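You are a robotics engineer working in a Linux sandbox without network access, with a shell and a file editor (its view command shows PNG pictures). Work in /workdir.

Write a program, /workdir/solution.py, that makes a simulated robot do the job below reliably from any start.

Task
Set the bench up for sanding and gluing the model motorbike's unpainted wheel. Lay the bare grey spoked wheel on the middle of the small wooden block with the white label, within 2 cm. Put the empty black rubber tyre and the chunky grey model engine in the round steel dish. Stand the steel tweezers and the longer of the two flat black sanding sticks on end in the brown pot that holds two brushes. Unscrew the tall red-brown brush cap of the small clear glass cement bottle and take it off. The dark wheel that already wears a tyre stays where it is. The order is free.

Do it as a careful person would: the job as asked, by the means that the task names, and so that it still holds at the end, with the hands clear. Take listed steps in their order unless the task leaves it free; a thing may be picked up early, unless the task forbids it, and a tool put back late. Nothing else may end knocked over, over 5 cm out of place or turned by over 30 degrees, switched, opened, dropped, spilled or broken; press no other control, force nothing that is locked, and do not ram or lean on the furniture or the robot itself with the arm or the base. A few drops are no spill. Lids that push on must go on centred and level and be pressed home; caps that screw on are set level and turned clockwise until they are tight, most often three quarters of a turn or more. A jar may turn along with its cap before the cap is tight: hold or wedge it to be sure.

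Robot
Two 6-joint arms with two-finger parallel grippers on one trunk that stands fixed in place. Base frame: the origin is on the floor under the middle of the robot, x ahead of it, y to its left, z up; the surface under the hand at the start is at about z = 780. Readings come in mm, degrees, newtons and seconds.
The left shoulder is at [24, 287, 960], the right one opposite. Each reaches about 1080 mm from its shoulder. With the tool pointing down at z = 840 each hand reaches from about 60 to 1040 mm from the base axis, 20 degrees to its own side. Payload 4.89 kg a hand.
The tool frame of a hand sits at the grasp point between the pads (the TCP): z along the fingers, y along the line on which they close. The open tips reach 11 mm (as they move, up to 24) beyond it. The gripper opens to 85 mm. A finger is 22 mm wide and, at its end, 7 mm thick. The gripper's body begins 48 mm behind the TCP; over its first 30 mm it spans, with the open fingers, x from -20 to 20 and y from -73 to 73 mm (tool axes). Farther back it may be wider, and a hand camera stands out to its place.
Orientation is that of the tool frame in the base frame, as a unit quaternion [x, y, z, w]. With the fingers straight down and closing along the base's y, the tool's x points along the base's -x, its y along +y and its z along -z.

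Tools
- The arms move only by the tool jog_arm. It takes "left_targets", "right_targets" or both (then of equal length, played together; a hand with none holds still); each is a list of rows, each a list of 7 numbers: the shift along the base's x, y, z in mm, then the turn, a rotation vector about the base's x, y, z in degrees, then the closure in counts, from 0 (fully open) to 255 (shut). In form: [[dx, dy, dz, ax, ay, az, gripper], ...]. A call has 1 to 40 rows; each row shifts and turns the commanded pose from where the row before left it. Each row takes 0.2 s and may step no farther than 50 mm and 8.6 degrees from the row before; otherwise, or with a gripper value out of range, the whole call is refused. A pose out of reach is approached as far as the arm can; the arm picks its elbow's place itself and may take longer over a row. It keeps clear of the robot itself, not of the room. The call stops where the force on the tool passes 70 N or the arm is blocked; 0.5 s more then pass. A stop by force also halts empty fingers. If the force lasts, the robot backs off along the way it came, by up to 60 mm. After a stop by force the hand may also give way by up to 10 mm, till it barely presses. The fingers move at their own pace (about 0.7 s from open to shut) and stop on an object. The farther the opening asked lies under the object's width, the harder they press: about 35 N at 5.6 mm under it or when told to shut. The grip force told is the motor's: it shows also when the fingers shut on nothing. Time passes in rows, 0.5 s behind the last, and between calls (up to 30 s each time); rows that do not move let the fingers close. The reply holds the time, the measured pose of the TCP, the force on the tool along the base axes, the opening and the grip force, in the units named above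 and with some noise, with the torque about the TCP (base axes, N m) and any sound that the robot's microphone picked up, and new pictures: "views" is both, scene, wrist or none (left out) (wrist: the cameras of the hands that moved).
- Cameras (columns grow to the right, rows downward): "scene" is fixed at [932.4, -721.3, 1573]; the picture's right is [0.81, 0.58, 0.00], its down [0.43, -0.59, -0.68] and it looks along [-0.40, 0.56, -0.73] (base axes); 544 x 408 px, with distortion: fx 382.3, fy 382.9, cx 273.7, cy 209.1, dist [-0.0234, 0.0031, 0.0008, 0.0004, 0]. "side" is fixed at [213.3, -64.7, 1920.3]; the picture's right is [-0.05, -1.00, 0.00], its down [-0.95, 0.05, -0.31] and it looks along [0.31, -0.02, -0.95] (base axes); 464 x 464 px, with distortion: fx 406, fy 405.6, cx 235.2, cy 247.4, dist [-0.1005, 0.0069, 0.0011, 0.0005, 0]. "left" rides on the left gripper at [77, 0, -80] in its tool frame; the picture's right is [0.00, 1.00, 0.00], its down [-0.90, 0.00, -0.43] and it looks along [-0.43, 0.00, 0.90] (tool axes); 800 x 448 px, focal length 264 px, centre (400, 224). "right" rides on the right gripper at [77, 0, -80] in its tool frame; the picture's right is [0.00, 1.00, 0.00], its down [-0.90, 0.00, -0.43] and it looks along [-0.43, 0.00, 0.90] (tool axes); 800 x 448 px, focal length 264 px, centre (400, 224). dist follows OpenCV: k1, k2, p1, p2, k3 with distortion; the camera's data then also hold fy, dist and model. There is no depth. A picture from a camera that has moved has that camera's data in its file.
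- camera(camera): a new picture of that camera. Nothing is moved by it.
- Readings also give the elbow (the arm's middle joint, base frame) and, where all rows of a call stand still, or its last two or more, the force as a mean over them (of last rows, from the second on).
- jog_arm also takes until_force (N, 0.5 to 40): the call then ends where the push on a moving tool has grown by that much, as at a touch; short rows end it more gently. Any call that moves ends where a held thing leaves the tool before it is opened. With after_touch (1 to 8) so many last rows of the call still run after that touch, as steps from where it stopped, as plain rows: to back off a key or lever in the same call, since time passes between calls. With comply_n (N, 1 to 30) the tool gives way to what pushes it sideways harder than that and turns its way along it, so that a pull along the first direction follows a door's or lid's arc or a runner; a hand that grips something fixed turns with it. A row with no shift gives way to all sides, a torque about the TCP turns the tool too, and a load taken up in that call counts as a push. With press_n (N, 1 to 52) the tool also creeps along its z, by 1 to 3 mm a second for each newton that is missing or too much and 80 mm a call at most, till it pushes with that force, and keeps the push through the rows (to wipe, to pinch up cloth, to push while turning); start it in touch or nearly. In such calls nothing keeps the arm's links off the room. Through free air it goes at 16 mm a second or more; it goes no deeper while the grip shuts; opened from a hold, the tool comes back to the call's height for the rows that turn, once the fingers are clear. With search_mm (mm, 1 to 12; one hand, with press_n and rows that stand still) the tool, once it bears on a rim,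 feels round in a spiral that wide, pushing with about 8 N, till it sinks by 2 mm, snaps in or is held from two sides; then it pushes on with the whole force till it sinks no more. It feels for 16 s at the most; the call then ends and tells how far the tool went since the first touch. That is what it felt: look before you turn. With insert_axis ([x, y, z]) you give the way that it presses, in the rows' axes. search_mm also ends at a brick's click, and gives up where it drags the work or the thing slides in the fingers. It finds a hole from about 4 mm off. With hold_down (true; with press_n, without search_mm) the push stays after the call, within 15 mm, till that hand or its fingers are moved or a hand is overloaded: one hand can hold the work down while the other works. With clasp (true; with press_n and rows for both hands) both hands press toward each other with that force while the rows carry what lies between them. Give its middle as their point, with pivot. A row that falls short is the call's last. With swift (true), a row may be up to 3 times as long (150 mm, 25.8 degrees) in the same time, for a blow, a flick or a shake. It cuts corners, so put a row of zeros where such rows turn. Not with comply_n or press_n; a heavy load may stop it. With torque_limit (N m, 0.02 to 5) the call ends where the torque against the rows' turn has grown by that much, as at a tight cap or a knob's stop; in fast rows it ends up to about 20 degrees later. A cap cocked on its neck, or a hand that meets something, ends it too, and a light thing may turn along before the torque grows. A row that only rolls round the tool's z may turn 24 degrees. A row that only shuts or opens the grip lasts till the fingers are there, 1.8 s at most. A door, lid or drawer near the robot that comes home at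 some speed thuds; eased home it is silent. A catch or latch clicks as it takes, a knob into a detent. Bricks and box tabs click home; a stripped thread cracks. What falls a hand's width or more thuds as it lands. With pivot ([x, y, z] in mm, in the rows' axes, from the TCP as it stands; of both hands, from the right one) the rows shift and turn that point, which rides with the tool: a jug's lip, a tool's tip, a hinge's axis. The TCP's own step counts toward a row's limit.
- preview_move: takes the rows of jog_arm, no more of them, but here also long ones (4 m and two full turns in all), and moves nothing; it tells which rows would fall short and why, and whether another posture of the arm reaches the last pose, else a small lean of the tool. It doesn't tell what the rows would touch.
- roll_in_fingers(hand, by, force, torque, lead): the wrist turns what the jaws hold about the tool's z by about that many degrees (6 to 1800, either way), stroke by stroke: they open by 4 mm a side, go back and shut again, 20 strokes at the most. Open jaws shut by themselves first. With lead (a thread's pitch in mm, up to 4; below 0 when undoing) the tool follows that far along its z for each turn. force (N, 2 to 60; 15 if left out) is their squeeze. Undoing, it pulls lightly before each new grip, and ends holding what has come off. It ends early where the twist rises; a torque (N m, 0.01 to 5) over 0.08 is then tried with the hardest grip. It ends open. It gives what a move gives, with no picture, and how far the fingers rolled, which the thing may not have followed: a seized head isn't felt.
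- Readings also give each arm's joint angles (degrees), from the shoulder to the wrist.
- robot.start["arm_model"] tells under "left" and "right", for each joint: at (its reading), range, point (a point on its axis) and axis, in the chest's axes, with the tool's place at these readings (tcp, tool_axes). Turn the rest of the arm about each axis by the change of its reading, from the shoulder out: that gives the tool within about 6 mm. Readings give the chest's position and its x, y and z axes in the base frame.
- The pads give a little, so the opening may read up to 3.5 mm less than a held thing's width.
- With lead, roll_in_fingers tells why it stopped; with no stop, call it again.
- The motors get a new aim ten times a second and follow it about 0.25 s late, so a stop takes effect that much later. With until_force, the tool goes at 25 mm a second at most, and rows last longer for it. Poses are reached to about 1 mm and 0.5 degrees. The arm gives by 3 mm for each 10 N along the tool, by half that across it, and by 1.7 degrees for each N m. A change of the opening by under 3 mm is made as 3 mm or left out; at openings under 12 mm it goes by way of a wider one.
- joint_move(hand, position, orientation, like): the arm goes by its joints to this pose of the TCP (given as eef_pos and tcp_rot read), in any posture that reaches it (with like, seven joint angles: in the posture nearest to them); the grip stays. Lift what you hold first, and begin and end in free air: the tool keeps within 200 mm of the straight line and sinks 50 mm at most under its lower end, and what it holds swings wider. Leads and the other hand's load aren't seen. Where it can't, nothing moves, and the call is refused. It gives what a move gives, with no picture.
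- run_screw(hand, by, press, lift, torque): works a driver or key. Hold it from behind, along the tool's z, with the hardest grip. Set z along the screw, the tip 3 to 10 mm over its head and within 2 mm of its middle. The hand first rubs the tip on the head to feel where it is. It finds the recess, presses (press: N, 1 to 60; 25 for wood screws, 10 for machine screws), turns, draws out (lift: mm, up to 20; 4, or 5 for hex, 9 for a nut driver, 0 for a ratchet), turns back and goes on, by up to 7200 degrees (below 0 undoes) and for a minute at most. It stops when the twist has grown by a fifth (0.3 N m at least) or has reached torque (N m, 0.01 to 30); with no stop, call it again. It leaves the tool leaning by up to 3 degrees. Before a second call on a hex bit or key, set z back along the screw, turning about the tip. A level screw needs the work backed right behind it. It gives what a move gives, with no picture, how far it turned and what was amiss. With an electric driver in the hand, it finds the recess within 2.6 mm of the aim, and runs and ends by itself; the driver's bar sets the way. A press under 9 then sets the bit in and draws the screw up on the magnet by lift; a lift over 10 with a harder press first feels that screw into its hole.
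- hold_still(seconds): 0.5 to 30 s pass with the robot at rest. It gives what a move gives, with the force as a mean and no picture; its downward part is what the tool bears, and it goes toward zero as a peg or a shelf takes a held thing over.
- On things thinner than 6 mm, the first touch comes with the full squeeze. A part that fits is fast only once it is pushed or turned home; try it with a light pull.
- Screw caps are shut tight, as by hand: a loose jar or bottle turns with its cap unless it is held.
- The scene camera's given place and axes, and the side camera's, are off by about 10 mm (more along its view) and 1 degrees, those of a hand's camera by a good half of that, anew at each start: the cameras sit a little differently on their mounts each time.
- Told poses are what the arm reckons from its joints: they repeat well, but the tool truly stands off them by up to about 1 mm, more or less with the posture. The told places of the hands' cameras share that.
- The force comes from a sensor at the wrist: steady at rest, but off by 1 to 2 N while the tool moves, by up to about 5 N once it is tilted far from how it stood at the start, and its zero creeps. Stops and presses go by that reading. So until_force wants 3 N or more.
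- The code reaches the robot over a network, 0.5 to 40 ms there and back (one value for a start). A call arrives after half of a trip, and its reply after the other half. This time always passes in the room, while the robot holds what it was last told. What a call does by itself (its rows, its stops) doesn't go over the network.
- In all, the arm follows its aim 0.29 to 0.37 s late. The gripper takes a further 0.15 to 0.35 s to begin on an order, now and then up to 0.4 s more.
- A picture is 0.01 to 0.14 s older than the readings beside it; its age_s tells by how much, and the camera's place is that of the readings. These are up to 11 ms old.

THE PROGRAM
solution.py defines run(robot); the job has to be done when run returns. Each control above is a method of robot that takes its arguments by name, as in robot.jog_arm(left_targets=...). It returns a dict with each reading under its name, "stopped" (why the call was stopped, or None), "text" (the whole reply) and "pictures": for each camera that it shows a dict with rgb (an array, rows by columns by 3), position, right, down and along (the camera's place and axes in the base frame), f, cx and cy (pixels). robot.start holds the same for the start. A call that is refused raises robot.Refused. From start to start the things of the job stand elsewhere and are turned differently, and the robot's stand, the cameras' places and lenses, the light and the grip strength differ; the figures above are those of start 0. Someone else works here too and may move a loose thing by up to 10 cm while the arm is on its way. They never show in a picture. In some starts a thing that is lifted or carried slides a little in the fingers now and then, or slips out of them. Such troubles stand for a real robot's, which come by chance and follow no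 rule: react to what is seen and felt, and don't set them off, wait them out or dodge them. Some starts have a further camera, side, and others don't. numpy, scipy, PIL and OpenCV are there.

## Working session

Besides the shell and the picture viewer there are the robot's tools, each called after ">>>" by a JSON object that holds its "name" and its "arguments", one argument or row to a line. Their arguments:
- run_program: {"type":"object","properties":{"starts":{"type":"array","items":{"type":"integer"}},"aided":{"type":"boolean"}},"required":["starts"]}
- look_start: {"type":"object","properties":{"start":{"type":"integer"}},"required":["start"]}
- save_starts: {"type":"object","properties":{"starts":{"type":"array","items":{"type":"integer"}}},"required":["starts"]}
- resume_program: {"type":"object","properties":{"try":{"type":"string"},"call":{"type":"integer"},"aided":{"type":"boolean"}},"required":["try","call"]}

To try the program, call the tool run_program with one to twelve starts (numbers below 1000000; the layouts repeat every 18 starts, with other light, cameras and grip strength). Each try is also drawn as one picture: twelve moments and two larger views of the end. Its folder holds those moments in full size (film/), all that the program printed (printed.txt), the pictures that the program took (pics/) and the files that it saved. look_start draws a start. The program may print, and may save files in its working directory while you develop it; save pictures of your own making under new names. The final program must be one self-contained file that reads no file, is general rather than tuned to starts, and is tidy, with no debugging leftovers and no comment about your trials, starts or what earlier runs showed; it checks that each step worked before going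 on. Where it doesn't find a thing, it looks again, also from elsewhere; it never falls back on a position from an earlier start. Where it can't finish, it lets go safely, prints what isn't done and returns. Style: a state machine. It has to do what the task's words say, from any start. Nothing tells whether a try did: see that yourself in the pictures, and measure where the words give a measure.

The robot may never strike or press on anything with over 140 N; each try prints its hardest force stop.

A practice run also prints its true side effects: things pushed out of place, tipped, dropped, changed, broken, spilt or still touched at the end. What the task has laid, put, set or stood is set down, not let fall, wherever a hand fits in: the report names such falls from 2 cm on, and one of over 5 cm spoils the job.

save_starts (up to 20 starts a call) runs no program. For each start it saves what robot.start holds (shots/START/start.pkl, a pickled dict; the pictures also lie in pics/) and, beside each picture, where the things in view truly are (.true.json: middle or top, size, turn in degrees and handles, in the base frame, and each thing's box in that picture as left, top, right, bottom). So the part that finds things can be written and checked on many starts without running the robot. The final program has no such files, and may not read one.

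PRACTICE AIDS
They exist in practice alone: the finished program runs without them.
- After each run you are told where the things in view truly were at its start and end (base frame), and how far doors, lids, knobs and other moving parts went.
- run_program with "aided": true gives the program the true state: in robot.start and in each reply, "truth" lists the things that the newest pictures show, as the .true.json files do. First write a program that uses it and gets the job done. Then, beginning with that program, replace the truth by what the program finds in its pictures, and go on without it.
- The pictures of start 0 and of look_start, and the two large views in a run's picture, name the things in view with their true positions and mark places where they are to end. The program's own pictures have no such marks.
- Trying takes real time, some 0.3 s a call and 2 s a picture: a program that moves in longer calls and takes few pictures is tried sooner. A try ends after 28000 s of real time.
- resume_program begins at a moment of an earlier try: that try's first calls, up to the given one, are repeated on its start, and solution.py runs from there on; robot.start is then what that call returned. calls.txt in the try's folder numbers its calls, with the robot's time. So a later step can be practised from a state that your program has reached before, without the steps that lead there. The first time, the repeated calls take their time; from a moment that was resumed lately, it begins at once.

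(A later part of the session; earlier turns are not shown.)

View /workdir/view/a.png

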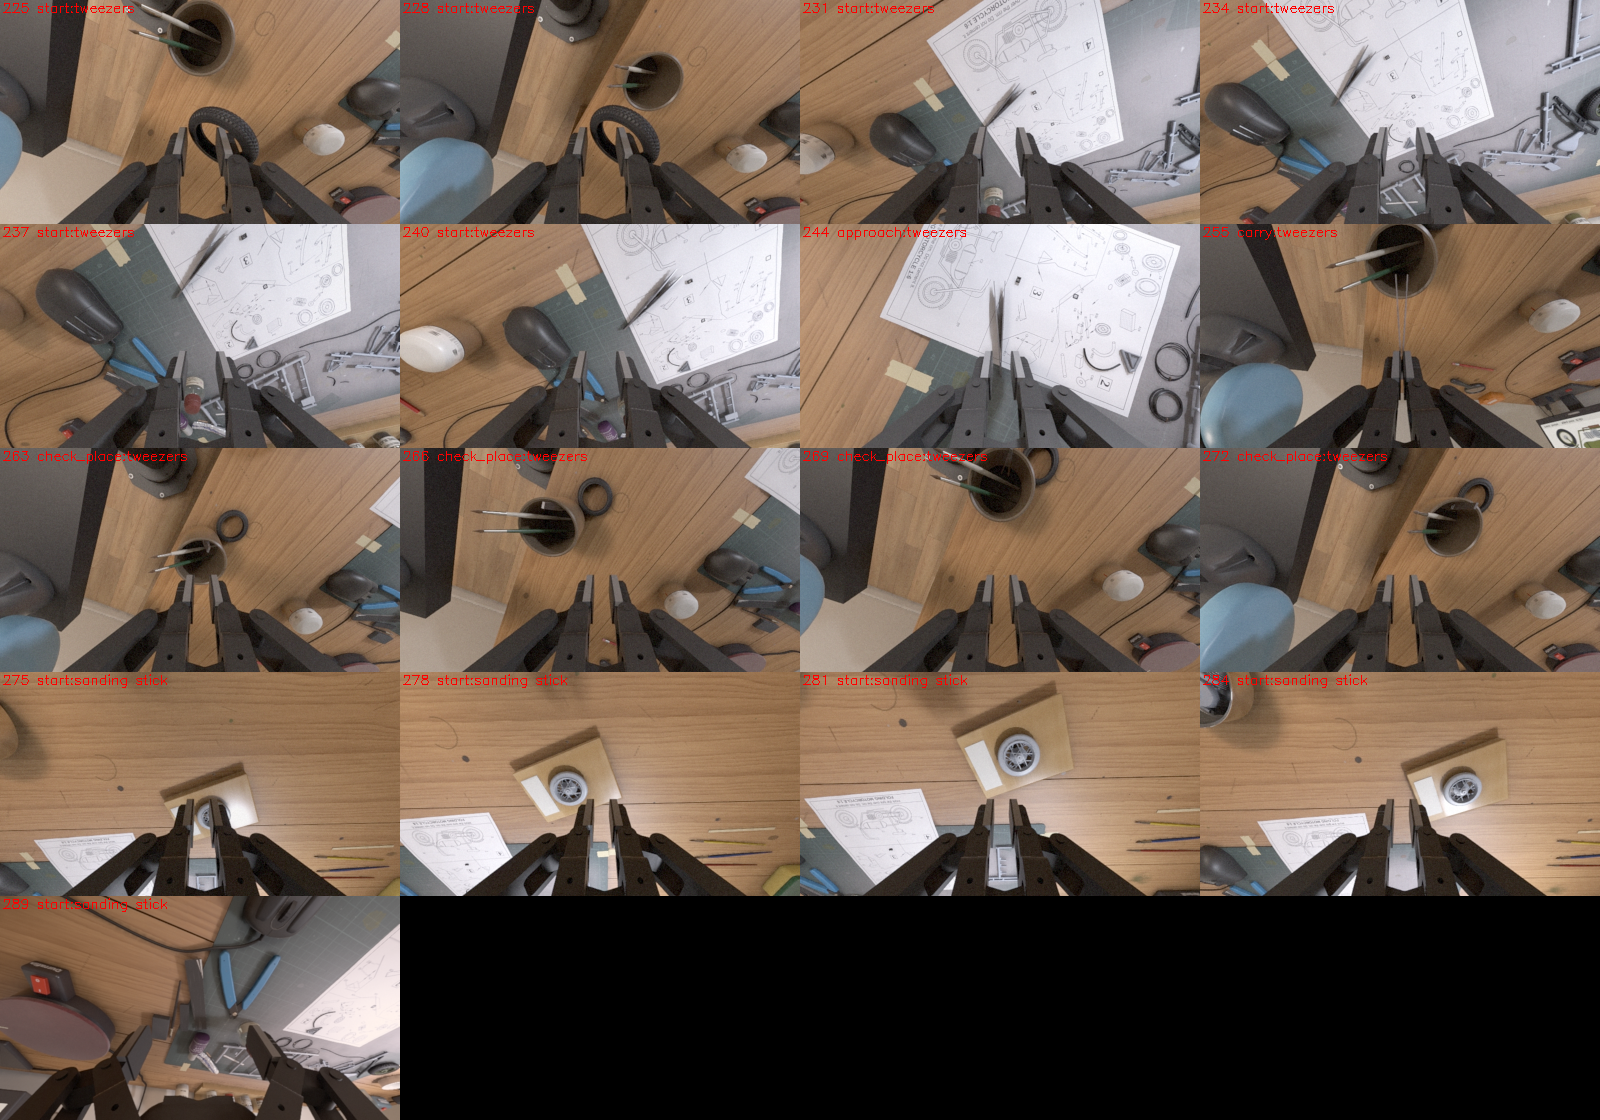

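```bash
cd /workdir && wc -l src/*.py && cat src/00_head.py src/10_arm.py src/20_view.py
```

```text
   19 src/00_head.py
  143 src/10_arm.py
  212 src/20_view.py
  264 src/25_find.py
  211 src/30_rig.py
  214 src/40_bench.py
  228 src/50_cargo.py
   58 src/55_cap.py
  377 src/60_job.py
 1726 total
"""Sets a model maker's bench up for sanding and gluing a wheel.

Lengths are in mm, angles in degrees, places in the robot's base frame.
A hand pose is (x, y, z, yaw, tilt), with the jaws always closing level. At yaw 0 and tilt 0 the
fingers point down and the camera is on the robot's side; a positive tilt leans the fingertips
away from the camera's side, towards the direction of yaw.
"""
import itertools
from contextlib import suppress
from dataclasses import dataclass, replace

import cv2
import numpy as np
from scipy import fft, ndimage
from scipy.optimize import least_squares
from scipy.spatial.transform import Rotation

BENCH = 780.0           # the wooden top
MAT = BENCH + 3.0       # the cutting mat and the sheet on it


# ---------------------------------------------------------------------------- geometry and arms

CAMERA_IN_TOOL = np.array([77.0, 0.0, -80.0])
FULL_OPEN = 85.0
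NO_LOAD = np.zeros((0, 4))


def heading(angle):
    """Level unit vectors in the given directions."""
    a = np.radians(angle)
    return np.stack([np.cos(a), np.sin(a), np.zeros_like(a)], -1)


def bearing(vector):
    return float(np.degrees(np.arctan2(vector[1], vector[0])))


def wrap(angle, period=360.0):
    return (angle + period / 2) % period - period / 2


def tool_axes(poses):
    """Rotation matrices (columns: the tool's x, y, z) of hand poses."""
    poses = np.asarray(poses, float)
    ahead, tilt = heading(poses[..., 3]), np.radians(poses[..., 4])[..., None]
    up = np.array([0.0, 0.0, 1.0])
    return np.stack([-ahead * np.cos(tilt) - up * np.sin(tilt), heading(poses[..., 3] + 90),
                     ahead * np.sin(tilt) - up * np.cos(tilt)], -1)


def pose_with(point, in_tool, yaw, tilt):
    """The hand pose that brings a point given in the tool frame to a place in the room."""
    axes = tool_axes([0, 0, 0, yaw, tilt])
    return np.array([*(np.asarray(point, float) - axes @ np.asarray(in_tool, float)), yaw, tilt])


def raised(pose, by):
    return np.asarray(pose, float) + [0, 0, by, 0, 0]


def drawn_back(pose, by):
    """A pose moved back along its fingers."""
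    return pose - np.r_[by * tool_axes(pose)[:, 2], 0, 0]


def between(start, goal, step=45.0, turn=8.0):
    """Poses from start (left out) to goal, one for each row of a move."""
    change = np.asarray(goal, float) - start
    count = int(np.ceil(max(np.linalg.norm(change[:3]) / step, np.hypot(*change[3:]) / turn, 1)))
    return start + change * (np.arange(1, count + 1) / count)[:, None]


def tip_reach(opening):
    """How far the fingertips stand beyond the TCP; the linkage swings them out as they shut."""
    return 57.0 * np.sqrt(1 - (opening / 114.0 - 0.087) ** 2) - 32.5


def hand_balls(opening):
    """The hand as balls (x, y, z, radius) in the tool frame; the first four are the fingers."""
    half, tip = opening / 2, tip_reach(opening)
    pairs = [(half + 6, tip - 11, 13), (half + 6, tip - 28, 13), (half + 13, tip - 52, 22), (52, -72, 23), (15, -72, 27)]
    balls = [(0, side * y, z, r) for y, z, r in pairs for side in (-1, 1)]
    return np.array(balls + [(0, 0, -130, 42), (0, 0, -185, 42), (0, 0, -242, 58), (-41, 0, -97, 23), (82, 0, -98, 21)], float)


class Arm:
    """One arm: its closed-form kinematics, and the pose and opening it was last told."""

    def __init__(self, name, start):
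        self.name = name
        self.inward = 1.0 if name == "right" else -1.0
        model = start["arm_model"][name]
        point = np.array(model["point"]) + start["chest position"]
        hinge = np.array(model["axis"][1])
        self.limits = np.array(model["range"])
        self.base = point[0]
        self.upper = np.linalg.norm(np.cross(point[3] - point[1], hinge))
        self.fore = np.linalg.norm(np.cross(point[4] - point[3], hinge))
        self.offset = abs((point[5] - point[0]) @ hinge)
        self.link = np.linalg.norm(np.cross(point[6] - point[5], model["axis"][6]))
        self.hand = abs((np.array(model["tcp"]) + start["chest position"] - point[5]) @ model["axis"][6])
        self.rest = np.array([330.0, -690.0 * self.inward, 1060.0, -20.0 * self.inward, 0.0])
        self.opening = FULL_OPEN
        self.load = NO_LOAD     # what the hand holds, as balls in the tool frame
        self.adopt(start)

    def measured(self, reply):
        """The pose that the readings tell, with the yaw unwrapped as the wrist's joint has it."""
        axes = Rotation.from_quat(reply[self.name + "_tcp_rot"]).as_matrix()
        joints = reply[self.name + "_joint angles"]
        near = self.inward * (joints[0] - joints[6])
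        yaw = near + wrap(bearing(axes[:, 1]) - 90 - near)
        tilt = np.degrees(np.arctan2(axes[:, 2] @ heading(yaw), -axes[2, 2]))
        return np.array([*reply[self.name + "_eef_pos"], yaw, tilt])

    def adopt(self, reply):
        """Takes the measured pose for the commanded one, as after a stop."""
        self.pose = self.measured(reply)
        self.axes = Rotation.from_quat(reply[self.name + "_tcp_rot"]).as_matrix()

    def posture(self, poses, opening=None):
        """For each pose: degrees to the nearest joint limit (negative out of reach) and the arm's balls."""
        poses = np.atleast_2d(poses)
        axes = tool_axes(poses)
        tool_x, tool_z = axes[:, :, 0], axes[:, :, 2]
        wrist = poses[:, :3] - self.hand * tool_z
        out = wrist[:, :2] - self.base[:2]
        radius = np.maximum(np.linalg.norm(out, axis=1), self.offset + 1e-6)
        pan = np.degrees(np.arctan2(out[:, 1], out[:, 0]) - self.inward * np.arcsin(self.offset / radius))
        ahead, across = heading(pan), heading(pan + 90)
        link = np.cross(tool_z, across)
        link /= np.linalg.norm(link, axis=1, keepdims=True)
        inward = self.inward * across
        fore_end = wrist - self.link * link - self.offset * inward
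        far, high = np.sum((fore_end - self.base) * ahead, 1), fore_end[:, 2] - self.base[2]
        cosine = (far ** 2 + high ** 2 - self.upper ** 2 - self.fore ** 2) / (2 * self.upper * self.fore)
        elbow = np.arccos(np.clip(cosine, -1, 1))
        shoulder = np.arctan2(far, high) - np.arctan2(self.fore * np.sin(elbow), self.upper + self.fore * np.cos(elbow))
        pitch = np.arctan2(-link[:, 2], np.sum(link * ahead, 1))
        roll = np.degrees(np.arctan2(np.sum(np.cross(link, tool_x) * tool_z, 1), -np.sum(link * tool_x, 1)))
        roll = poses[:, 3] - pan + wrap(roll - poses[:, 3] + pan)
        joints = np.column_stack([self.inward * pan, *np.degrees([shoulder, elbow, shoulder + elbow - pitch]), roll])
        limits = self.limits[[0, 1, 3, 4, 6]] + [[0, 0], [0, 0], [8, 0], [0, 0], [0, 0]]
        slack = np.minimum(joints - limits[:, 0], limits[:, 1] - joints).min(1)
        bend = np.degrees(np.arccos(np.abs(np.sum(tool_z * across, 1))))
        slack = np.min([slack, (radius - self.offset - 50) / 2, bend - 15], 0)

        elbow_at = self.base + self.upper * (ahead * np.sin(shoulder)[:, None] + [0, 0, 1] * np.cos(shoulder)[:, None])
        links = [(wrist - self.link * link, 48), (wrist - self.link * link / 2, 45), (fore_end + 65 * inward, 45),
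                 (fore_end - 8 * inward, 50), (elbow_at, 65), (elbow_at + 138 * inward, 70)]
        links += [(elbow_at + (fore_end - elbow_at) * k, 47) for k in np.linspace(0.17, 0.85, 5)]
        links += [(self.base + (elbow_at - self.base) * k + 138 * inward, 60) for k in np.linspace(0.15, 0.8, 5)]
        local = np.vstack([hand_balls(self.opening if opening is None else opening), self.load])
        hand = poses[:, None, :3] + np.einsum("nij,kj->nki", axes, local[:, :3])
        centres = np.concatenate([hand, np.stack([c for c, _ in links], 1)], 1)
        return slack, centres, np.r_[local[:, 3], [r for _, r in links]]

    def yaws(self, yaw, near):
        """The unwrapped values of a yaw that the wrist may reach at a place."""
        out = bearing(np.asarray(near)[:2] - self.base[:2])
        return [y for y in out + wrap(yaw - out) + np.array([-360, 0, 360]) if abs(y - out) < 230]


# ---------------------------------------------------------------------------- pictures

WIDEST_SLANT = 1.28     # tangent of the widest angle from the vertical at which a view is used


@dataclass
class Grid:
    """A level raster over the bench: rows run along x, columns along y."""
    x: float
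    y: float
    rows: int
    cols: int
    cell: float = 1.0

    @classmethod
    def around(cls, centre, half, cell=1.0):
        count = int(2 * half / cell) + 1
        return cls(centre[0] - half, centre[1] - half, count, count, cell)

    def crop(self, centre, half):
        """The part of the grid near a place, and the cells that it takes up."""
        ends = (np.asarray(centre)[:2] + [[-half], [half]] - [self.x, self.y]) / self.cell
        (top, left), (bottom, right) = np.clip(ends, 0, [self.rows, self.cols]).astype(int).tolist()
        return Grid(*self.place(top, left), bottom - top, right - left, self.cell), np.s_[top:bottom, left:right]

    def holds(self, place):
        return 0 <= place[0] - self.x < self.rows * self.cell and 0 <= place[1] - self.y < self.cols * self.cell

    def place(self, row, col):
        return np.stack([self.x + np.asarray(row) * self.cell, self.y + np.asarray(col) * self.cell], -1)

    def points(self):
        return self.place(*np.mgrid[:self.rows, :self.cols])

    def sample(self, image, points):
        """Values of a raster at places on the bench."""
        points = np.asarray(points, float)
        index = [(points[..., 0] - self.x) / self.cell, (points[..., 1] - self.y) / self.cell]
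        if image.ndim == 3:
            return np.stack([self.sample(image[..., k], points) for k in range(image.shape[2])], -1)
        return ndimage.map_coordinates(image, np.reshape(index, (2, -1)), order=1, mode="nearest").reshape(points.shape[:-1])


def finger_hulls(opening):
    """Corner points, in the tool frame, of the convex parts of the hand that its camera sees."""
    half, tip = opening / 2, tip_reach(opening)
    pad = [(11, half, tip), (11, half + 8, tip), (11, half + 13, tip - 12), (11, half, tip - 38), (11, half + 13, tip - 38)]
    link = [(15, half - 3, tip - 38), (15, half + 14, tip - 38), (15, half + 32, tip - 45), (20, 66, -75),
            (20, 60, -92), (20, 4, -75), (20, half - 8, tip - 48)]
    palm = [(20, 0, -47), (20, 20, -47), (20, 40, -70), (20, 0, -90)]
    return [np.array([(a * x, side * y, z) for x, y, z in part for a in (-1, 1)]) for part in (pad, link, palm) for side in (-1, 1)]


def tones(rgb):
    """Lightness and two hues on a log scale, in units of the faintest step per mm that counts as an edge."""
    red, green, blue = cv2.split(np.log(cv2.GaussianBlur(np.float32(rgb), (0, 0), 0.6) + 15))
    hues = [cv2.GaussianBlur(hue, (0, 0), 1.0) for hue in (red - green, 0.7 * (green - blue))]
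    return cv2.merge([(red + green + blue) / 3, *hues]) / 0.04


def ink(rgb):
    """How each tone stands out from the commonest one around it."""
    usual = cv2.medianBlur(np.ascontiguousarray(rgb[2::4, 2::4], np.uint8), 21)
    return tones(rgb) - cv2.resize(tones(usual), rgb.shape[1::-1])


def grain(tone):
    """The fine pattern of lightness and hue, evened out in strength."""
    band = (tone - cv2.GaussianBlur(tone, (0, 0), 4))[..., :2]
    return band / np.sqrt(cv2.GaussianBlur(np.sum(band * band, 2), (0, 0), 4) + 1)[..., None]


def edge_field(tone):
    """Clearness and direction of the edges in a picture, as the two components of the doubled angle."""
    dx, dy = (cv2.Sobel(tone, -1, *order, scale=1 / 8) for order in ((1, 0), (0, 1)))
    xx, yy, xy = (cv2.GaussianBlur(cv2.transform(p, np.ones((1, 3))), (0, 0), 0.8) for p in (dx * dx, dy * dy, dx * dy))
    return cv2.merge([xx - yy, 2 * xy]) / (0.6 * (xx + yy + cv2.GaussianBlur(xx + yy, (0, 0), 3)) + 1)[..., None]


def pick(image, pixels):
    """Values of an image at a two-dimensional array of pixel places."""
    return cv2.remap(image, pixels.astype(np.float32), None, cv2.INTER_LINEAR)


class View:
    """A hand camera's picture, with the camera's pose and the pixels that the robot itself does not hide."""

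    def __init__(self, picture, hand, hulls, balls, mount=None):
        self.hand, self.hulls, self.balls = hand, hulls, balls
        self.rgb = np.asarray(picture["rgb"], np.uint8)
        self.focal = picture["f"]
        self.centre = np.array([picture["cx"], picture["cy"]]) - 0.5
        self.told_eye = np.array(picture["position"], float)
        self.told_axes = Rotation.from_matrix(np.array([picture[k] for k in ("right", "down", "along")]).T).as_matrix()
        self.remount(np.zeros(6) if mount is None else mount)
        self.mask_robot(margin=45 if mount is None else 13)
        self.tone, self.ink = tones(self.rgb), ink(self.rgb)
        self.edges, self.grain = edge_field(self.tone), grain(self.tone)

    def remount(self, mount):
        """Corrects the told pose by how the camera really sits: a rotation vector and a shift in its own axes."""
        self.axes = self.told_axes @ Rotation.from_rotvec(mount[:3], degrees=True).as_matrix()
        self.eye = self.told_eye + self.told_axes @ mount[3:]

    def mask_robot(self, margin):
        height, width = self.rgb.shape[:2]
        rays = self.rays(np.stack(np.meshgrid(np.arange(2, width, 4), np.arange(2, height, 4)), -1))
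        offset = self.balls[:, :3] - self.eye
        tangent = np.sqrt(np.maximum(np.sum(offset ** 2, 1) - self.balls[:, 3] ** 2, 1))
        hidden = cv2.resize((rays @ offset.T > tangent).any(-1).astype(np.uint8), (width, height), interpolation=cv2.INTER_NEAREST)
        for hull in self.hulls:
            corners = np.clip(self.project(hull), -5000, 5000).astype(np.int32)
            cv2.fillConvexPoly(hidden, cv2.convexHull(corners), 1)
        self.free = 1 - cv2.dilate(hidden, np.ones((margin, margin), np.uint8)).astype(np.float32)
        self.free[[0, 1, -2, -1]] = self.free[:, [0, 1, -2, -1]] = 0

    def project(self, points):
        local = (np.asarray(points, float) - self.eye) @ self.axes
        return local[..., :2] / np.maximum(local[..., 2:], 1.0) * self.focal + self.centre

    def rays(self, pixels):
        flat = (np.asarray(pixels, float) - self.centre) / self.focal
        rays = np.concatenate([flat, np.ones_like(flat[..., :1])], -1) @ self.axes.T
        return rays / np.linalg.norm(rays, axis=-1, keepdims=True)

    def facing(self, points):
        """1 for points straight under the camera, falling to 0 where the slant is too great to judge them."""
        offset = np.asarray(points, float) - self.eye
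        return np.maximum(1 - (offset[..., 0] ** 2 + offset[..., 1] ** 2) / (WIDEST_SLANT * offset[..., 2]) ** 2, 0)

    def flatten(self, image, grid, z):
        """An image of this view as seen from straight above, true to scale for things at height z."""
        lens = np.array([[self.focal, 0, self.centre[0]], [0, self.focal, self.centre[1]], [0, 0, 1]])
        plane = np.array([[0, grid.cell, grid.x - self.eye[0]], [grid.cell, 0, grid.y - self.eye[1]], [0, 0, z - self.eye[2]]])
        return cv2.warpPerspective(image, lens @ self.axes.T @ plane, (grid.cols, grid.rows),
                                   flags=cv2.INTER_LINEAR | cv2.WARP_INVERSE_MAP)

    def weight(self, grid, z):
        """How well this view sees each cell at height z: 1 from straight above, 0 if hidden or too slanted."""
        xs = grid.x + grid.cell * np.arange(grid.rows, dtype=np.float32)[:, None] - np.float32(self.eye[0])
        ys = grid.y + grid.cell * np.arange(grid.cols, dtype=np.float32)[None] - np.float32(self.eye[1])
        slant = (xs ** 2 + ys ** 2) / np.float32(((self.eye[2] - z) * WIDEST_SLANT) ** 2)
        return np.maximum(1 - slant, 0) * (self.flatten(self.free, grid, z) > 0.99)


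def shared_spots(views):
    """Spots of the bench that two views share, as rows: the two views, the ray of each in its own axes, the height."""
    sift = cv2.SIFT_create(3000, contrastThreshold=0.015)
    spots = []
    for view in views:
        grid = Grid.around(view.eye[:2] + 100 * view.axes[:2, 2], 400)
        colour = view.flatten(np.float32(view.rgb), grid, MAT)
        seen = cv2.erode((view.weight(grid, MAT) > 0).astype(np.uint8), np.ones((9, 9), np.uint8))
        keys, codes = sift.detectAndCompute(colour.mean(2).astype(np.uint8), seen)
        places = np.array([[*grid.place(k.pt[1], k.pt[0]), MAT] for k in keys]).reshape(-1, 3)
        red, _, blue = grid.sample(cv2.blur(colour, (9, 9)), places).T
        spots.append((places, view.rays(view.project(places)) @ view.axes, codes, np.where(red > 1.5 * blue, BENCH, MAT)))
    rows = []
    for (i, a), (j, b) in itertools.combinations(enumerate(spots), 2):
        if min(len(a[0]), len(b[0])) < 10:
            continue
        near = (np.linalg.norm(a[0][:, None, :2] - b[0][None, :, :2], axis=2) < 40).astype(np.uint8)
        matches = [m[0] for m in cv2.BFMatcher().knnMatch(a[2], b[2], 2, mask=near)
                   if len(m) == 2 and m[0].distance < 0.6 * m[1].distance]
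        if len(matches) > 8:
            rows += [[i, j, *a[1][m.queryIdx], *b[1][m.trainIdx], a[3][m.queryIdx]] for m in matches]
    return np.array(rows).reshape(-1, 9)


def adjust(views, mount, doubt):
    """Corrects the views' poses so that their rays to shared spots meet on the bench.

    All share one mount, within doubt of the given one; each may be off a little on its own as well.
    Returns the mount, or None if the views do not agree."""
    rows = shared_spots(views)
    if len(rows) < 40:
        return None
    first, second, level = rows[:, 0].astype(int), rows[:, 1].astype(int), rows[:, 8]
    told_axes, told_eyes = np.array([v.told_axes for v in views]), np.array([v.told_eye for v in views])

    def mounts(unknown):
        return mount + unknown[:6] * np.repeat(doubt, 3) + unknown[6:].reshape(-1, 6) * np.repeat([0.06, 0.5], 3)

    def misses(unknown):
        """Pixels by which the second view misses each spot: across and along the line of its unknown height."""
        each = mounts(unknown)
        axes = told_axes @ Rotation.from_rotvec(each[:, :3], degrees=True).as_matrix()
        eyes = told_eyes + np.einsum("nij,nj->ni", told_axes, each[:, 3:])
        ray = np.einsum("nij,nj->ni", axes[first], rows[:, 2:5])
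        pixels = []
        for z in (level, level + 1):
            spot = eyes[first] + ray * ((z - eyes[first, 2]) / ray[:, 2])[:, None]
            local = np.einsum("nji,nj->ni", axes[second], spot - eyes[second])
            pixels.append((local[:, :2] / local[:, 2:] - rows[:, 5:7] / rows[:, 7:8]) * views[0].focal)
        miss, drift = pixels[0], pixels[1] - pixels[0]
        rate = np.linalg.norm(drift, axis=1) + 1e-9
        return (miss[:, 0] * drift[:, 1] - miss[:, 1] * drift[:, 0]) / rate, np.sum(miss * drift, 1) / rate / (1 + 3 * rate)

    def costs(unknown, tolerance):
        miss = np.concatenate(misses(unknown)) / tolerance
        return np.concatenate([np.sign(miss) * np.sqrt(np.log1p(miss ** 2)), unknown])

    unknown = np.zeros(6 + 6 * len(views))
    for tolerance in (3.0, 0.5):
        unknown = least_squares(costs, unknown, args=(tolerance,), max_nfev=12).x
    if np.sum(np.hypot(*misses(unknown)) < 1) < max(60, len(rows) / 5):
        return None
    for view, each in zip(views, mounts(unknown)):
        view.remount(each)
    return mount + unknown[:6] * np.repeat(doubt, 3)
```

```bash
cd /workdir && cat src/25_find.py
```

```text
# ---------------------------------------------------------------------------- finding things

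LIGHTER, REDDER, YELLOWER = (0.2, 0, 0), (0, 0.15, -0.2), (0, -0.15, 0.4)      # weights on the three tones


@dataclass
class Mark:
    """A part of a thing's looks, as pairs of points in its own frame, with z from its foot.

    Without a cue it is an edge, and each second point lies just along it from the first.
    With a cue, each first point shows more of that tone than the second."""
    first: np.ndarray
    second: np.ndarray
    cue: tuple = None


def ring(radius, z, parts=4):
    """A level circle in parts, running anticlockwise."""
    angles = np.linspace(0, 360, parts * max(int(radius / 2.5), 4), endpoint=False)
    return [Mark(radius * heading(a) + [0, 0, z], radius * heading(a) + heading(a + 90) + [0, 0, z]) for a in np.split(angles, parts)]


def edge(start, end, parts=1):
    """A straight edge in parts."""
    along = np.subtract(end, start)
    length = np.linalg.norm(along)
    count = parts * int(np.ceil(length / 3 / parts))
    points = start + along * ((np.arange(count) + 0.5) / count)[:, None]
    return [Mark(p, p + along / length) for p in np.split(points, parts)]


def frame(x, y, z, parts=(1, 1)):
    """The four edges of a level rectangle between two values of x and two of y, running anticlockwise."""
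    corners = [(x[0], y[0], z), (x[1], y[0], z), (x[1], y[1], z), (x[0], y[1], z)]
    return [mark for k in range(4) for mark in edge(corners[k], corners[(k + 1) % 4], parts[k % 2])]


def step(cue, edges, more, less):
    """Differences of tone across edges, between two places given as (to the right of the edge, above it)."""
    def beside(mark, right, up):
        return mark.first + right * np.cross(mark.second - mark.first, [0, 0, 1]) + [0, 0, up]
    return [Mark(beside(mark, *more), beside(mark, *less), cue) for mark in edges]


def in_room(poses, points):
    """Points of a thing's own frame in the room, for each of its poses (x, y, z, turn)."""
    poses = np.asarray(poses, float)[..., None, :]
    ahead = heading(poses[..., 3])
    x, y, z = np.asarray(points, float).T
    return poses[..., :3] + np.stack([x * ahead[..., 0] - y * ahead[..., 1], x * ahead[..., 1] + y * ahead[..., 0], z + ahead[..., 2]], -1)


class Shape:
    """What a kind of thing looks like from above, and the room it takes.

    body: upright cylinders (x, y, radius, height) that hold it;
    outline: the marks that are searched for; turns: the turns in which they are tried;
    detail: further marks, which tell how a round outline is turned;
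    blank: marks that the thing must not show; least: the score from which it counts as seen."""

    def __init__(self, name, body, outline, turns=(0,), detail=(), blank=(), least=0.45):
        self.name, self.outline, self.blank, self.turns, self.least = name, outline, blank, turns, least
        self.body = np.array(body, float)
        self.height = self.body[0, 3]
        self.turnable = len(turns) > 1 or bool(detail)
        marks = [*outline, *detail, *blank]
        sizes = np.array([len(mark.first) for mark in marks])
        self.wanted = len(outline) + len(detail)
        self.first, self.second = np.vstack([m.first for m in marks]), np.vstack([m.second for m in marks])
        self.cues = np.repeat([m.cue or (0, 0, 0) for m in marks], sizes, 0)
        self.means = np.repeat(np.eye(len(marks)) / sizes, sizes, 0)


def sides(length, widths, z, cuts):
    """The two long edges of a bar whose half width changes evenly, in parts between cuts along it."""
    def point(x, side):
        return x, side * np.interp(x, [-length / 2, length / 2], widths), z
    return [mark for a, b in zip(cuts, cuts[1:]) for mark in edge(point(a, -1), point(b, -1)) + edge(point(b, 1), point(a, 1))]


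WHEEL = Shape("wheel", [(0, 0, 28, 15)],
              ring(27.8, 8) + ring(20, 12) + step(LIGHTER, ring(20, 12), (4, 0), (-4, -4)),
              blank=step(YELLOWER, ring(3, 13, 1), (0, 0), (21, 0)) + step(LIGHTER, ring(3, 13, 1), (0, 0), (21, 0)), least=0.46)
TYRE = Shape("tyre", [(0, 0, 31, 13)],
             ring(31.1, 7) + ring(21.2, 12) + step(LIGHTER, ring(25, 11), (-18, -11), (0, 0))
             + step(LIGHTER, ring(27, 10, 2), (8, -5), (0, 0)), blank=ring(4.5, 13, 1), least=0.5)
ENGINE = Shape("engine", [(2, -2, 19, 26), (-19, 3, 15, 24)], ring(13, 21.5) + ring(5, 21.5, 1),
               detail=edge((-15, 11, 20), (-18, -10, 20)) + edge((-20, 11, 20), (-23, -10, 20)) + edge((15.5, 8, 16), (15.5, -20, 16))
               + step(LIGHTER, edge((-13.5, 8, 21), (-15, -2, 21)), (-5, 0), (0, 0))
               + step(LIGHTER, edge((-13.5, 8, 21), (-15, -2, 21)), (4.5, 0), (0, 0))
               + step(LIGHTER, edge((14.5, 4, 19), (14.5, -8, 19)), (5, 2), (0, 0))
               + step(LIGHTER, edge((-24, 11, 17), (-24, 1, 17)), (-16, 4), (0, 0)))
TWEEZERS = Shape("tweezers", [(x, 0, 8, 8) for x in range(-48, 49, 12)],
                 sides(104, (0.6, 6.3), 5.5, (-52, -42, -10, 20, 42, 51))
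                 + step(LIGHTER, sides(104, (0.6, 6.3), 5, (-52, -42, 0, 42)), (14, -4), (0, 0)), turns=range(0, 360, 3),
                 blank=sides(104, (0.6, 6.8), 5, (55, 66)) + edge((-66, 0, 6), (-55, 0, 6)) + edge((30, 0, 5), (55, 0, 5))
                 + step(LIGHTER, edge((-64, 0, 4), (-55, 0, 4)), (10, 0), (0, 0)) + step(LIGHTER, edge((-55, 0, 4), (-64, 0, 4)), (10, 0), (0, 0)),
                 least=0.5)
STICK = Shape("sanding stick", [(x, 0, 12, 4) for x in range(-56, 57, 14)],
              sides(134, (10.8, 10.8), 4.5, (-66, -54, -18, 18, 54, 66))
              + edge((67, -9, 4), (67, 9, 4)) + edge((-67, 9, 4), (-67, -9, 4))
              + step(LIGHTER, edge((50, -9.5, 4), (66, -8, 4), 2), (0, 0), (-9, 0)) + step(LIGHTER, edge((62, -6, 4), (62, -10, 4)), (0, 0), (35, 0))
              + step(LIGHTER, sides(134, (10.8, 10.8), 4, (-60, 45)), (7, -2), (-5, 0)), turns=range(0, 360, 3),
              blank=sides(134, (10.8, 10.8), 4, (70, 82)) + sides(134, (10.8, 10.8), 4, (-82, -70)) + edge((-50, 0, 4), (50, 0, 4)),
              least=0.37)
BOTTLE = Shape("cement bottle", [(0, 0, 21, 59)], ring(12, 57) + step(REDDER, ring(12, 57), (-5, 0), (7, 0)))
BLOCK = Shape("wooden block", [(x, y, 33, 17) for x in (-24, 24) for y in (-44, 0, 44)],
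              frame((-49.5, 49.5), (-69.5, 69.5), 15) + frame((-35, 35), (-65, -37), 15), turns=range(0, 360, 3), least=0.5)
DISH = Shape("steel dish", [(0, 0, 56, 42)], ring(54.5, 41.5, 8), least=0.4)
POT = Shape("brush pot", [(0, 0, 41, 86), (35, 0, 22, 108), (56, 0, 20, 129)], ring(36.5, 84) + ring(39.5, 84),
            detail=edge((8, 11, 55), (56, 11, 115)) + edge((8, -11, 55), (56, -11, 115)), least=0.35)
SHAPES = (WHEEL, TYRE, ENGINE, TWEEZERS, STICK, BOTTLE, BLOCK, DISH, POT)


@dataclass
class Spot:
    """Where a thing is: the middle of its foot, its turn, and how well the pictures bear that out."""
    at: np.ndarray
    turn: float
    score: float = 0.0
    close: bool = False         # whether it has just been looked at closely

    @property
    def pose(self):
        return np.array([*self.at, self.turn])

    def point(self, x, y, z):
        return in_room(self.pose, [[x, y, z]])[0]

    def distance(self, place):
        return float(np.linalg.norm(self.at[:2] - place[:2]))


def edge_along(view, first, second):
    """How plainly a view shows edges that run from some of its pixels to others (-1 to 1)."""
    du, dv = np.moveaxis(second - first, -1, 0)
    edges = pick(view.edges, first)
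    return (edges[..., 0] * (dv * dv - du * du) - edges[..., 1] * 2 * du * dv) / (du * du + dv * dv + 1e-9)


def showing(views, shape, poses):
    """For each pose of a shape and each of its marks: how plainly the views show it (-1 to 1), and how much they see of it."""
    poses = np.atleast_2d(poses)
    points, partners = in_room(poses, shape.first), in_room(poses, shape.second)
    total = seen = 0
    for view in views:
        first, second = view.project(points), view.project(partners)
        across = np.tanh(np.sum((pick(view.tone, first) - pick(view.tone, second)) * shape.cues, -1))
        weight = pick(view.free, first) * pick(view.free, second) * view.facing(poses[:, :3])[:, None]
        total, seen = total + np.where(shape.cues.any(1), across, edge_along(view, first, second)) * weight, seen + weight
    return (total @ shape.means) / (seen @ shape.means + 0.1), seen @ shape.means


def match(views, shape, poses):
    """How well the views bear out each pose of a shape; a mark that is missing weighs more than one that is plain."""
    wanted, unwanted = np.hsplit(showing(views, shape, poses)[0], [shape.wanted])
    return wanted.mean(1) - 0.5 * wanted.std(1) - 0.3 * np.sum(np.maximum(unwanted, 0) ** 2, 1)


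def fit(views, shape, spot, heights, sizes=(2.0, 1.0, 0.4)):
    """The best match near a spot, with its foot between two heights."""
    views = [v for v in views if v.facing(spot.at) > 0]
    if not views:
        return Spot(spot.at, spot.turn, 0.0)
    pose = spot.pose
    for size in sizes:
        if shape.turnable and len(shape.turns) == 1 and size > 0.5:
            tries = pose + np.arange(0, 360, 6)[:, None] * [0, 0, 0, 1]
            pose = tries[np.argmax(match(views, shape, tries))]
        ways = [[*heading(pose[3]), 0], [*heading(pose[3] + 90), 0], [0, 0, 1.5, 0], [0, 0, 0, shape.turnable * 0.8]]
        moves = size * np.vstack([np.zeros(4), *[k * np.array(ways) for k in (-1, 1, -2.5, 2.5)]])
        for _ in range(6):
            tries = pose + moves
            tries[:, 2] = np.clip(tries[:, 2], *heights)
            best = np.argmax(match(views, shape, tries))
            pose = tries[best]
            if best == 0:
                break
    return Spot(pose[:3], wrap(pose[3]), float(match(views, shape, pose)[0]))


def layer_of(z):
    return 4 * round(z / 4)


class Scan:
    """Views laid over one another on a grid, height by height."""

    def __init__(self, views, grid):
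        self.views, self.grid, self.layers = views, grid, {}

    def covers(self, z):
        """For each view that sees some of the grid at a height: the view, that part, its cells and their weights."""
        for view in self.views:
            part, cells = self.grid.crop(view.eye, WIDEST_SLANT * (view.eye[2] - z))
            if part.rows > 8 and part.cols > 8:
                yield view, part, cells, cv2.erode(view.weight(part, z), np.ones((3, 3), np.uint8))[..., None]

    def heights(self):
        """For each cell the height at which the views' grain agrees best; NaN where fewer than three see it."""
        levels, costs = np.arange(BENCH - 2, BENCH + 49, 2.5), []
        fewest = np.inf
        for z in levels:
            sums = np.zeros((self.grid.rows, self.grid.cols, 4), np.float32)
            for view, part, cells, weight in self.covers(z):
                grain = view.flatten(view.grain, part, z)
                sums[cells] += np.dstack([np.ones_like(weight), grain[..., 0] ** 2 + grain[..., 1] ** 2, grain]) * (weight > 0)
            count, power, first, second = cv2.split(sums)
            agreement = (first ** 2 + second ** 2 - power) / np.maximum(count * (count - 1), 1)
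            cost = np.where(count > 2, 0.7 * power / np.maximum(count, 1) - agreement, 0)
            costs.append(cv2.GaussianBlur(cost, (0, 0), 3.2 / self.grid.cell) + 0.05 * (z > MAT + 3))
            fewest = np.minimum(fewest, count) if z < BENCH + 35 else fewest
        return np.where(fewest > 2, ndimage.median_filter(levels[np.argmin(costs, 0)], 5), np.nan)

    def layer(self, z):
        """What the views agree on at a height: the two components of the edges, and how each tone stands out."""
        if z not in self.layers:
            total = np.zeros((self.grid.rows, self.grid.cols, 5), np.float32)
            weights = np.full_like(total[..., :1], 0.15)
            for view, part, cells, weight in self.covers(z):
                total[cells] += np.dstack([edge_field(view.flatten(view.tone, part, z)), view.flatten(view.ink, part, z)]) * weight
                weights[cells] += weight
            mean = total / weights
            mean[..., :2] -= 0.7 * cv2.GaussianBlur(mean[..., :2], (0, 0), 6 / self.grid.cell)
            self.layers[z] = mean
        return self.layers[z]

    def litter(self):
        """The cells in which something stands out from the surface by its colour, however flat it is."""
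        return np.linalg.norm(cv2.GaussianBlur(self.layer(layer_of(MAT + 1))[..., 2:], (0, 0), 1.2 / self.grid.cell), axis=-1) > 6.5

    def search(self, shape, foot, count):
        """The places where the outline of a shape fits best, found by correlation."""
        size = (self.grid.rows, self.grid.cols)
        best, turns = np.full((2, *size), -1.0, np.float32)
        marks = [(mark, 1.0) for mark in shape.outline] + [(mark, -0.7) for mark in shape.blank]
        spectra = {}
        for turn in shape.turns:
            kernels = {}
            for mark, sign in marks:
                first, second = (in_room([0, 0, 0, turn], p)[:, :2] for p in (mark.first, mark.second))
                dv, du = (second - first).T
                terms = [(mark.cue, first, 0.5), (mark.cue, second, -0.5)] if mark.cue else [(0, first, dv * dv - du * du), (1, first, -2 * du * dv)]
                for kind, points, weights in terms:
                    kernel = kernels.setdefault((layer_of(foot + mark.first[0, 2]), kind), np.zeros(size, np.float32))
                    np.add.at(kernel, tuple(-np.round(points / self.grid.cell).astype(int).T), sign * weights / len(points))
            for z, kind in kernels.keys() - spectra.keys():
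                layer = self.layer(z)
                spectra[z, kind] = fft.rfft2(layer[..., kind] if kind in (0, 1) else np.tanh(layer[..., 2:] @ np.float32(kind)))
            score = fft.irfft2(sum(spectra[key] * fft.rfft2(kernel) for key, kernel in kernels.items()), size)
            turns[score > best] = turn
            best = np.maximum(best, score)
        rows, cols = np.nonzero(best == ndimage.maximum_filter(best, int(20 / self.grid.cell)))
        order = np.argsort(-best[rows, cols])[:count]
        return [Spot(np.array([*self.grid.place(r, c), foot]), float(turns[r, c])) for r, c in zip(rows[order], cols[order])]

    def find(self, shape, foot, leeway, count):
        """The likeliest spots of a thing whose foot is near a height, the best first."""
        spots, heights = self.search(shape, foot, 5 * count), (foot - leeway, foot + leeway)
        for sizes, keep in (((2.0,), count), ((2.0, 1.0, 0.4), count)):
            spots = sorted((fit(self.views, shape, spot, heights, sizes) for spot in spots), key=lambda spot: -spot.score)[:keep]
        return spots
```

```bash
cd /workdir && cat src/30_rig.py
```

```text
# ---------------------------------------------------------------------------- moving

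# Room that the arms keep out of, as boxes (low corner, high corner).
FIXTURES = np.array([
    [[900, -2000, 1190], [2000, 2000, 2000]],       # the shelf
    [[1120, -2000, 0], [2000, 2000, 2000]],         # the wall
    [[-200, -50, 0], [50, 50, 2000]],               # the robot's mast
    [[-200, -600, 0], [175, 600, 800]],             # the robot's mounting plate
], float)
LAMP_CORNER = np.array([690.0, 420.0, 1175.0])      # until it is seen, the lamp may hang anywhere beyond this
LAMP_RADIUS = 85.0
CLEAR = 6.0             # the margin that is kept on the way
BENCH_GRID = Grid(120.0, -700.0, 201, 281, 5.0)


class Setback(Exception):
    """A step did not work; the state machine decides what follows."""


class NoWay(Setback):
    """A pose can't be reached; nothing has moved."""


class Moved(Setback):
    """A thing is not where it was seen a moment ago."""


class Lost(Moved):
    """A thing is nowhere near where it was expected."""

    def __init__(self, shape):
        super().__init__(f"the {shape.name} is not to be seen")
        self.shape = shape


class Relief:
    """How high things stand on the bench, for keeping hands and loads clear of them."""

    def __init__(self, height):
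        self.height, self.cache = height, {}

    def gap(self, centres, radii):
        """Height of each ball above the lowest place where it could rest."""
        gaps = np.empty(centres.shape[:-1])
        sizes = np.ceil(radii / 5) * 5
        for size in np.unique(sizes):
            if size not in self.cache:
                span = np.arange(-size, size + 1, BENCH_GRID.cell)
                depth = size ** 2 - span[:, None] ** 2 - span ** 2
                self.cache[size] = ndimage.grey_dilation(self.height, footprint=depth >= 0, structure=np.sqrt(np.abs(depth)))
            part = centres[..., sizes == size, :]
            gaps[..., sizes == size] = part[..., 2] - BENCH_GRID.sample(self.cache[size], part) + size - radii[sizes == size]
        return gaps


class Rig:
    """The robot: checked routes, moves, readings and pictures."""

    def __init__(self, robot):
        self.robot, self.reply = robot, robot.start
        self.left, self.right = Arm("left", robot.start), Arm("right", robot.start)
        self.mounts = {}
        self.lamp = LAMP_CORNER
        self.relief = Relief(np.full((BENCH_GRID.rows, BENCH_GRID.cols), BENCH + 135))

    def other(self, arm):
        return self.left if arm is self.right else self.right

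    def reading(self, arm, name):
        return np.array(self.reply[f"{arm.name}_{name}"], float)

    def gaps(self, arm, poses, opening=None, other_pose=None, other_opening=None):
        """Three margins for each pose: of the arm to its joint limits, the room, itself and the other arm;
        of the hand to the things on the bench; and of the fingers and their load to these."""
        slack, centres, radii = arm.posture(poses, opening)
        outside = np.maximum(FIXTURES[:, 0] - centres[:, :, None], centres[:, :, None] - FIXTURES[:, 1])
        room = np.minimum(np.linalg.norm(np.maximum(outside, 0), axis=-1).min(-1),
                          np.linalg.norm(np.maximum(self.lamp - centres, 0), axis=-1) - LAMP_RADIUS) - radii
        own = np.linalg.norm(centres[:, :-16, None] - centres[:, None, -13:], axis=-1) - radii[:-16, None] - radii[-13:]
        own[:, :13] -= 16       # the robot keeps its gripper this much farther from its forearm
        other = self.other(arm)
        _, balls, sizes = other.posture(other.pose if other_pose is None else other_pose, other_opening)
        apart = np.linalg.norm(centres[:, :, None] - balls[0], axis=-1) - radii[:, None] - sizes
        apart[:, :4, :4] = np.inf
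        apart[:, :, -5:] -= 35  # and its arm this much farther from the other upper arm
        floor = self.relief.gap(centres, radii)
        tips = np.r_[:4, len(hand_balls(0)) + np.arange(len(arm.load))]
        return np.array([np.min([slack, room.min(1) + 5, own.min((1, 2)), apart.min((1, 2)), floor[:, -16:].min(1) - 8], 0),
                         np.delete(floor, tips, 1).min(1), floor[:, tips].min(1)])

    def routes(self, arm, start, goal):
        """Clear ways (up, across, down) between two poses as lists of corner poses, the straightest and lowest first."""
        ends, lifts = (start, np.array(goal, float)), np.arange(0, 300, 10)
        columns = [self.gaps(arm, [raised(end, by) for by in lifts])[0] for end in ends]
        margin = min(CLEAR, columns[0][0] - 1, columns[1][0] - 1)
        ceilings = [end[2] + lifts[np.cumprod(column >= margin).sum() - 1] for end, column in zip(ends, columns)]
        detours = [None] + [(x, y * arm.inward) for x, y in ((560, -150), (480, 50), (620, -350), (680, 0))]
        for detour, level in itertools.product(detours if columns[1][0] > 0 else [], (0, 10, 20, 35, 50, 75, 110, 150, 200, 260)):
            level += min(end[2] for end in ends)
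            corners = [raised(end, np.clip(level, end[2], ceiling) - end[2]) for end, ceiling in zip(ends, ceilings)] + [ends[1]]
            if detour:
                middle = (corners[0] + corners[1]) / 2
                corners.insert(1, np.array([*detour, max(level, middle[2]), middle[3], 0.0]))
            legs = [between(a, b, 15, 6) for a, b in zip([start] + corners, corners)]
            gaps = self.gaps(arm, np.vstack(legs))
            if gaps[0].min() >= margin and gaps[1:, len(legs[0]) - 1:-len(legs[-1])].min() >= CLEAR:
                yield corners

    def above(self, arm, pose, least=0.0):
        """The lowest pose over the given one at which the hand and its load are clear of the bench."""
        poses = np.array([raised(pose, by) for by in np.arange(least, 200, 5)])
        return poses[np.argmax(self.gaps(arm, poses)[1:].min(0) >= CLEAR)]

    @staticmethod
    def rows(arm, poses):
        """The rows that take a hand through poses, as an argument of jog_arm."""
        closure = int(round(255 * (1 - arm.opening / FULL_OPEN)))
        places, axes = np.vstack([arm.pose, poses])[:, :3], np.concatenate([[arm.axes], tool_axes(poses)])
        turns = Rotation.from_matrix(axes[1:] @ axes[:-1].transpose(0, 2, 1)).as_rotvec(degrees=True)
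        return {arm.name + "_targets": [[*row, closure] for row in np.hstack([np.diff(places, axis=0), turns]).round(4).tolist()]}

    def follow(self, arm, poses, opening=None, **options):
        """Plays one row for each pose. Returns why the move stopped, or None."""
        arm.opening = arm.opening if opening is None else float(np.clip(opening, 0, FULL_OPEN))
        for first in range(0, len(poses), 40):
            part = np.array(poses[first:first + 40], float)
            self.reply = self.robot.jog_arm(**self.rows(arm, part), **options)
            arm.pose, arm.axes = part[-1], tool_axes(part[-1])
            if self.reply["stopped"] or np.linalg.norm(self.reading(arm, "eef_pos") - arm.pose[:3]) > 12 or "out of reach" in self.reply["text"]:
                arm.adopt(self.reply)
                return self.reply["stopped"] or "the arm fell short"
        return None

    def move(self, arm, corners, step=45.0):
        """Moves through corner poses and insists on arriving."""
        corners = [arm.pose] + list(corners)
        poses = []
        for a, b in zip(corners, corners[1:]):
            if np.abs(b - a).max() > 0.01:
                leg = between(a, b, step)
                poses += [*leg, b] if len(leg) > 1 else [b]
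        why = self.follow(arm, poses + [corners[-1]])
        if why:
            raise Setback(f"the {arm.name} hand was stopped: {why}")

    def travel(self, arm, goal):
        """Goes to a pose by the first clear way that the robot itself expects to manage."""
        by_rest = (out + back for back in itertools.islice(self.routes(arm, arm.rest, goal), 3)
                   for out in itertools.islice(self.routes(arm, arm.pose, arm.rest), 3))
        for corners in itertools.chain(itertools.islice(self.routes(arm, arm.pose, goal), 15), by_rest):
            poses = np.vstack([between(a, b, 120, 25) for a, b in zip([arm.pose] + corners, corners)])
            if "fall short" not in self.robot.preview_move(**self.rows(arm, poses[:40]))["text"]:
                return self.move(arm, corners, 30.0 if len(arm.load) else 45.0)
        raise NoWay(f"there is no clear way for the {arm.name} hand")

    def rise(self, arm):
        """Takes a hand straight up until it is clear of the bench."""
        self.move(arm, [self.above(arm, arm.pose)], 15)

    def park(self, arm):
        """Takes a hand out to its own side, clear of the work."""
        if np.abs(arm.pose - arm.rest).max() > 5:
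            self.travel(arm, arm.rest)

    def feel(self, arm, goal, force=4.0):
        """Creeps towards a pose until something resists. Returns the distance left, or None if nothing did."""
        why = self.follow(arm, [*between(arm.pose, goal, 4.0), goal], until_force=force)
        if why and "as was asked" not in why:
            raise Setback(f"the {arm.name} hand was stopped: {why}")
        return float(np.linalg.norm(arm.pose[:3] - goal[:3])) if why else None

    def grip(self, arm, opening):
        """Drives the fingers and returns the opening that they come to."""
        self.follow(arm, [arm.pose], opening)
        return float(self.reading(arm, "opening"))

    def squeeze(self, arm, width):
        """Shuts the fingers bit by bit till they press lightly, and returns the opening that they come to."""
        for opening in np.arange(width + 4, max(width - 12, -3), -3.2):
            held = self.grip(arm, opening)
            if self.reading(arm, "grip_force") > 10:
                break
        return held

    def holding(self, arm, width, leeway):
        """Whether a hand that has lifted a thing still has it."""
        return len(arm.load) > 0 and abs(self.reading(arm, "opening") - width) <= leeway and self.reading(arm, "grip_force") > 4

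    def let_go(self, arm, stages):
        """Opens the fingers and draws them back, by the given amounts, stage by stage."""
        for wider, back in stages:
            self.grip(arm, self.reading(arm, "opening") + wider)
            arm.load = NO_LOAD
            self.move(arm, [drawn_back(arm.pose, back)], 10)

    def put_down(self, arm):
        """Lowers what a hand holds until it rests on whatever is under it, and lets it go."""
        self.feel(arm, raised(arm.pose, BENCH - arm.pose[2]), 3.5)
        self.let_go(arm, [(10, 45)])

    def look(self, arm):
        picture = self.robot.camera(camera=arm.name)["pictures"][arm.name]
        pose, opening = arm.measured(self.reply), float(self.reading(arm, "opening"))
        hulls = [pose[:3] + hull @ tool_axes(pose).T for hull in finger_hulls(opening)]
        balls = []
        for each in (arm, self.other(arm)):
            _, centres, radii = each.posture(each.pose)
            balls.append(np.column_stack([centres[0], radii * 1.15]))
        return View(picture, arm.name, hulls, np.vstack([balls[0][len(hand_balls(0)):], balls[1]]), self.mounts.get(arm.name))
```

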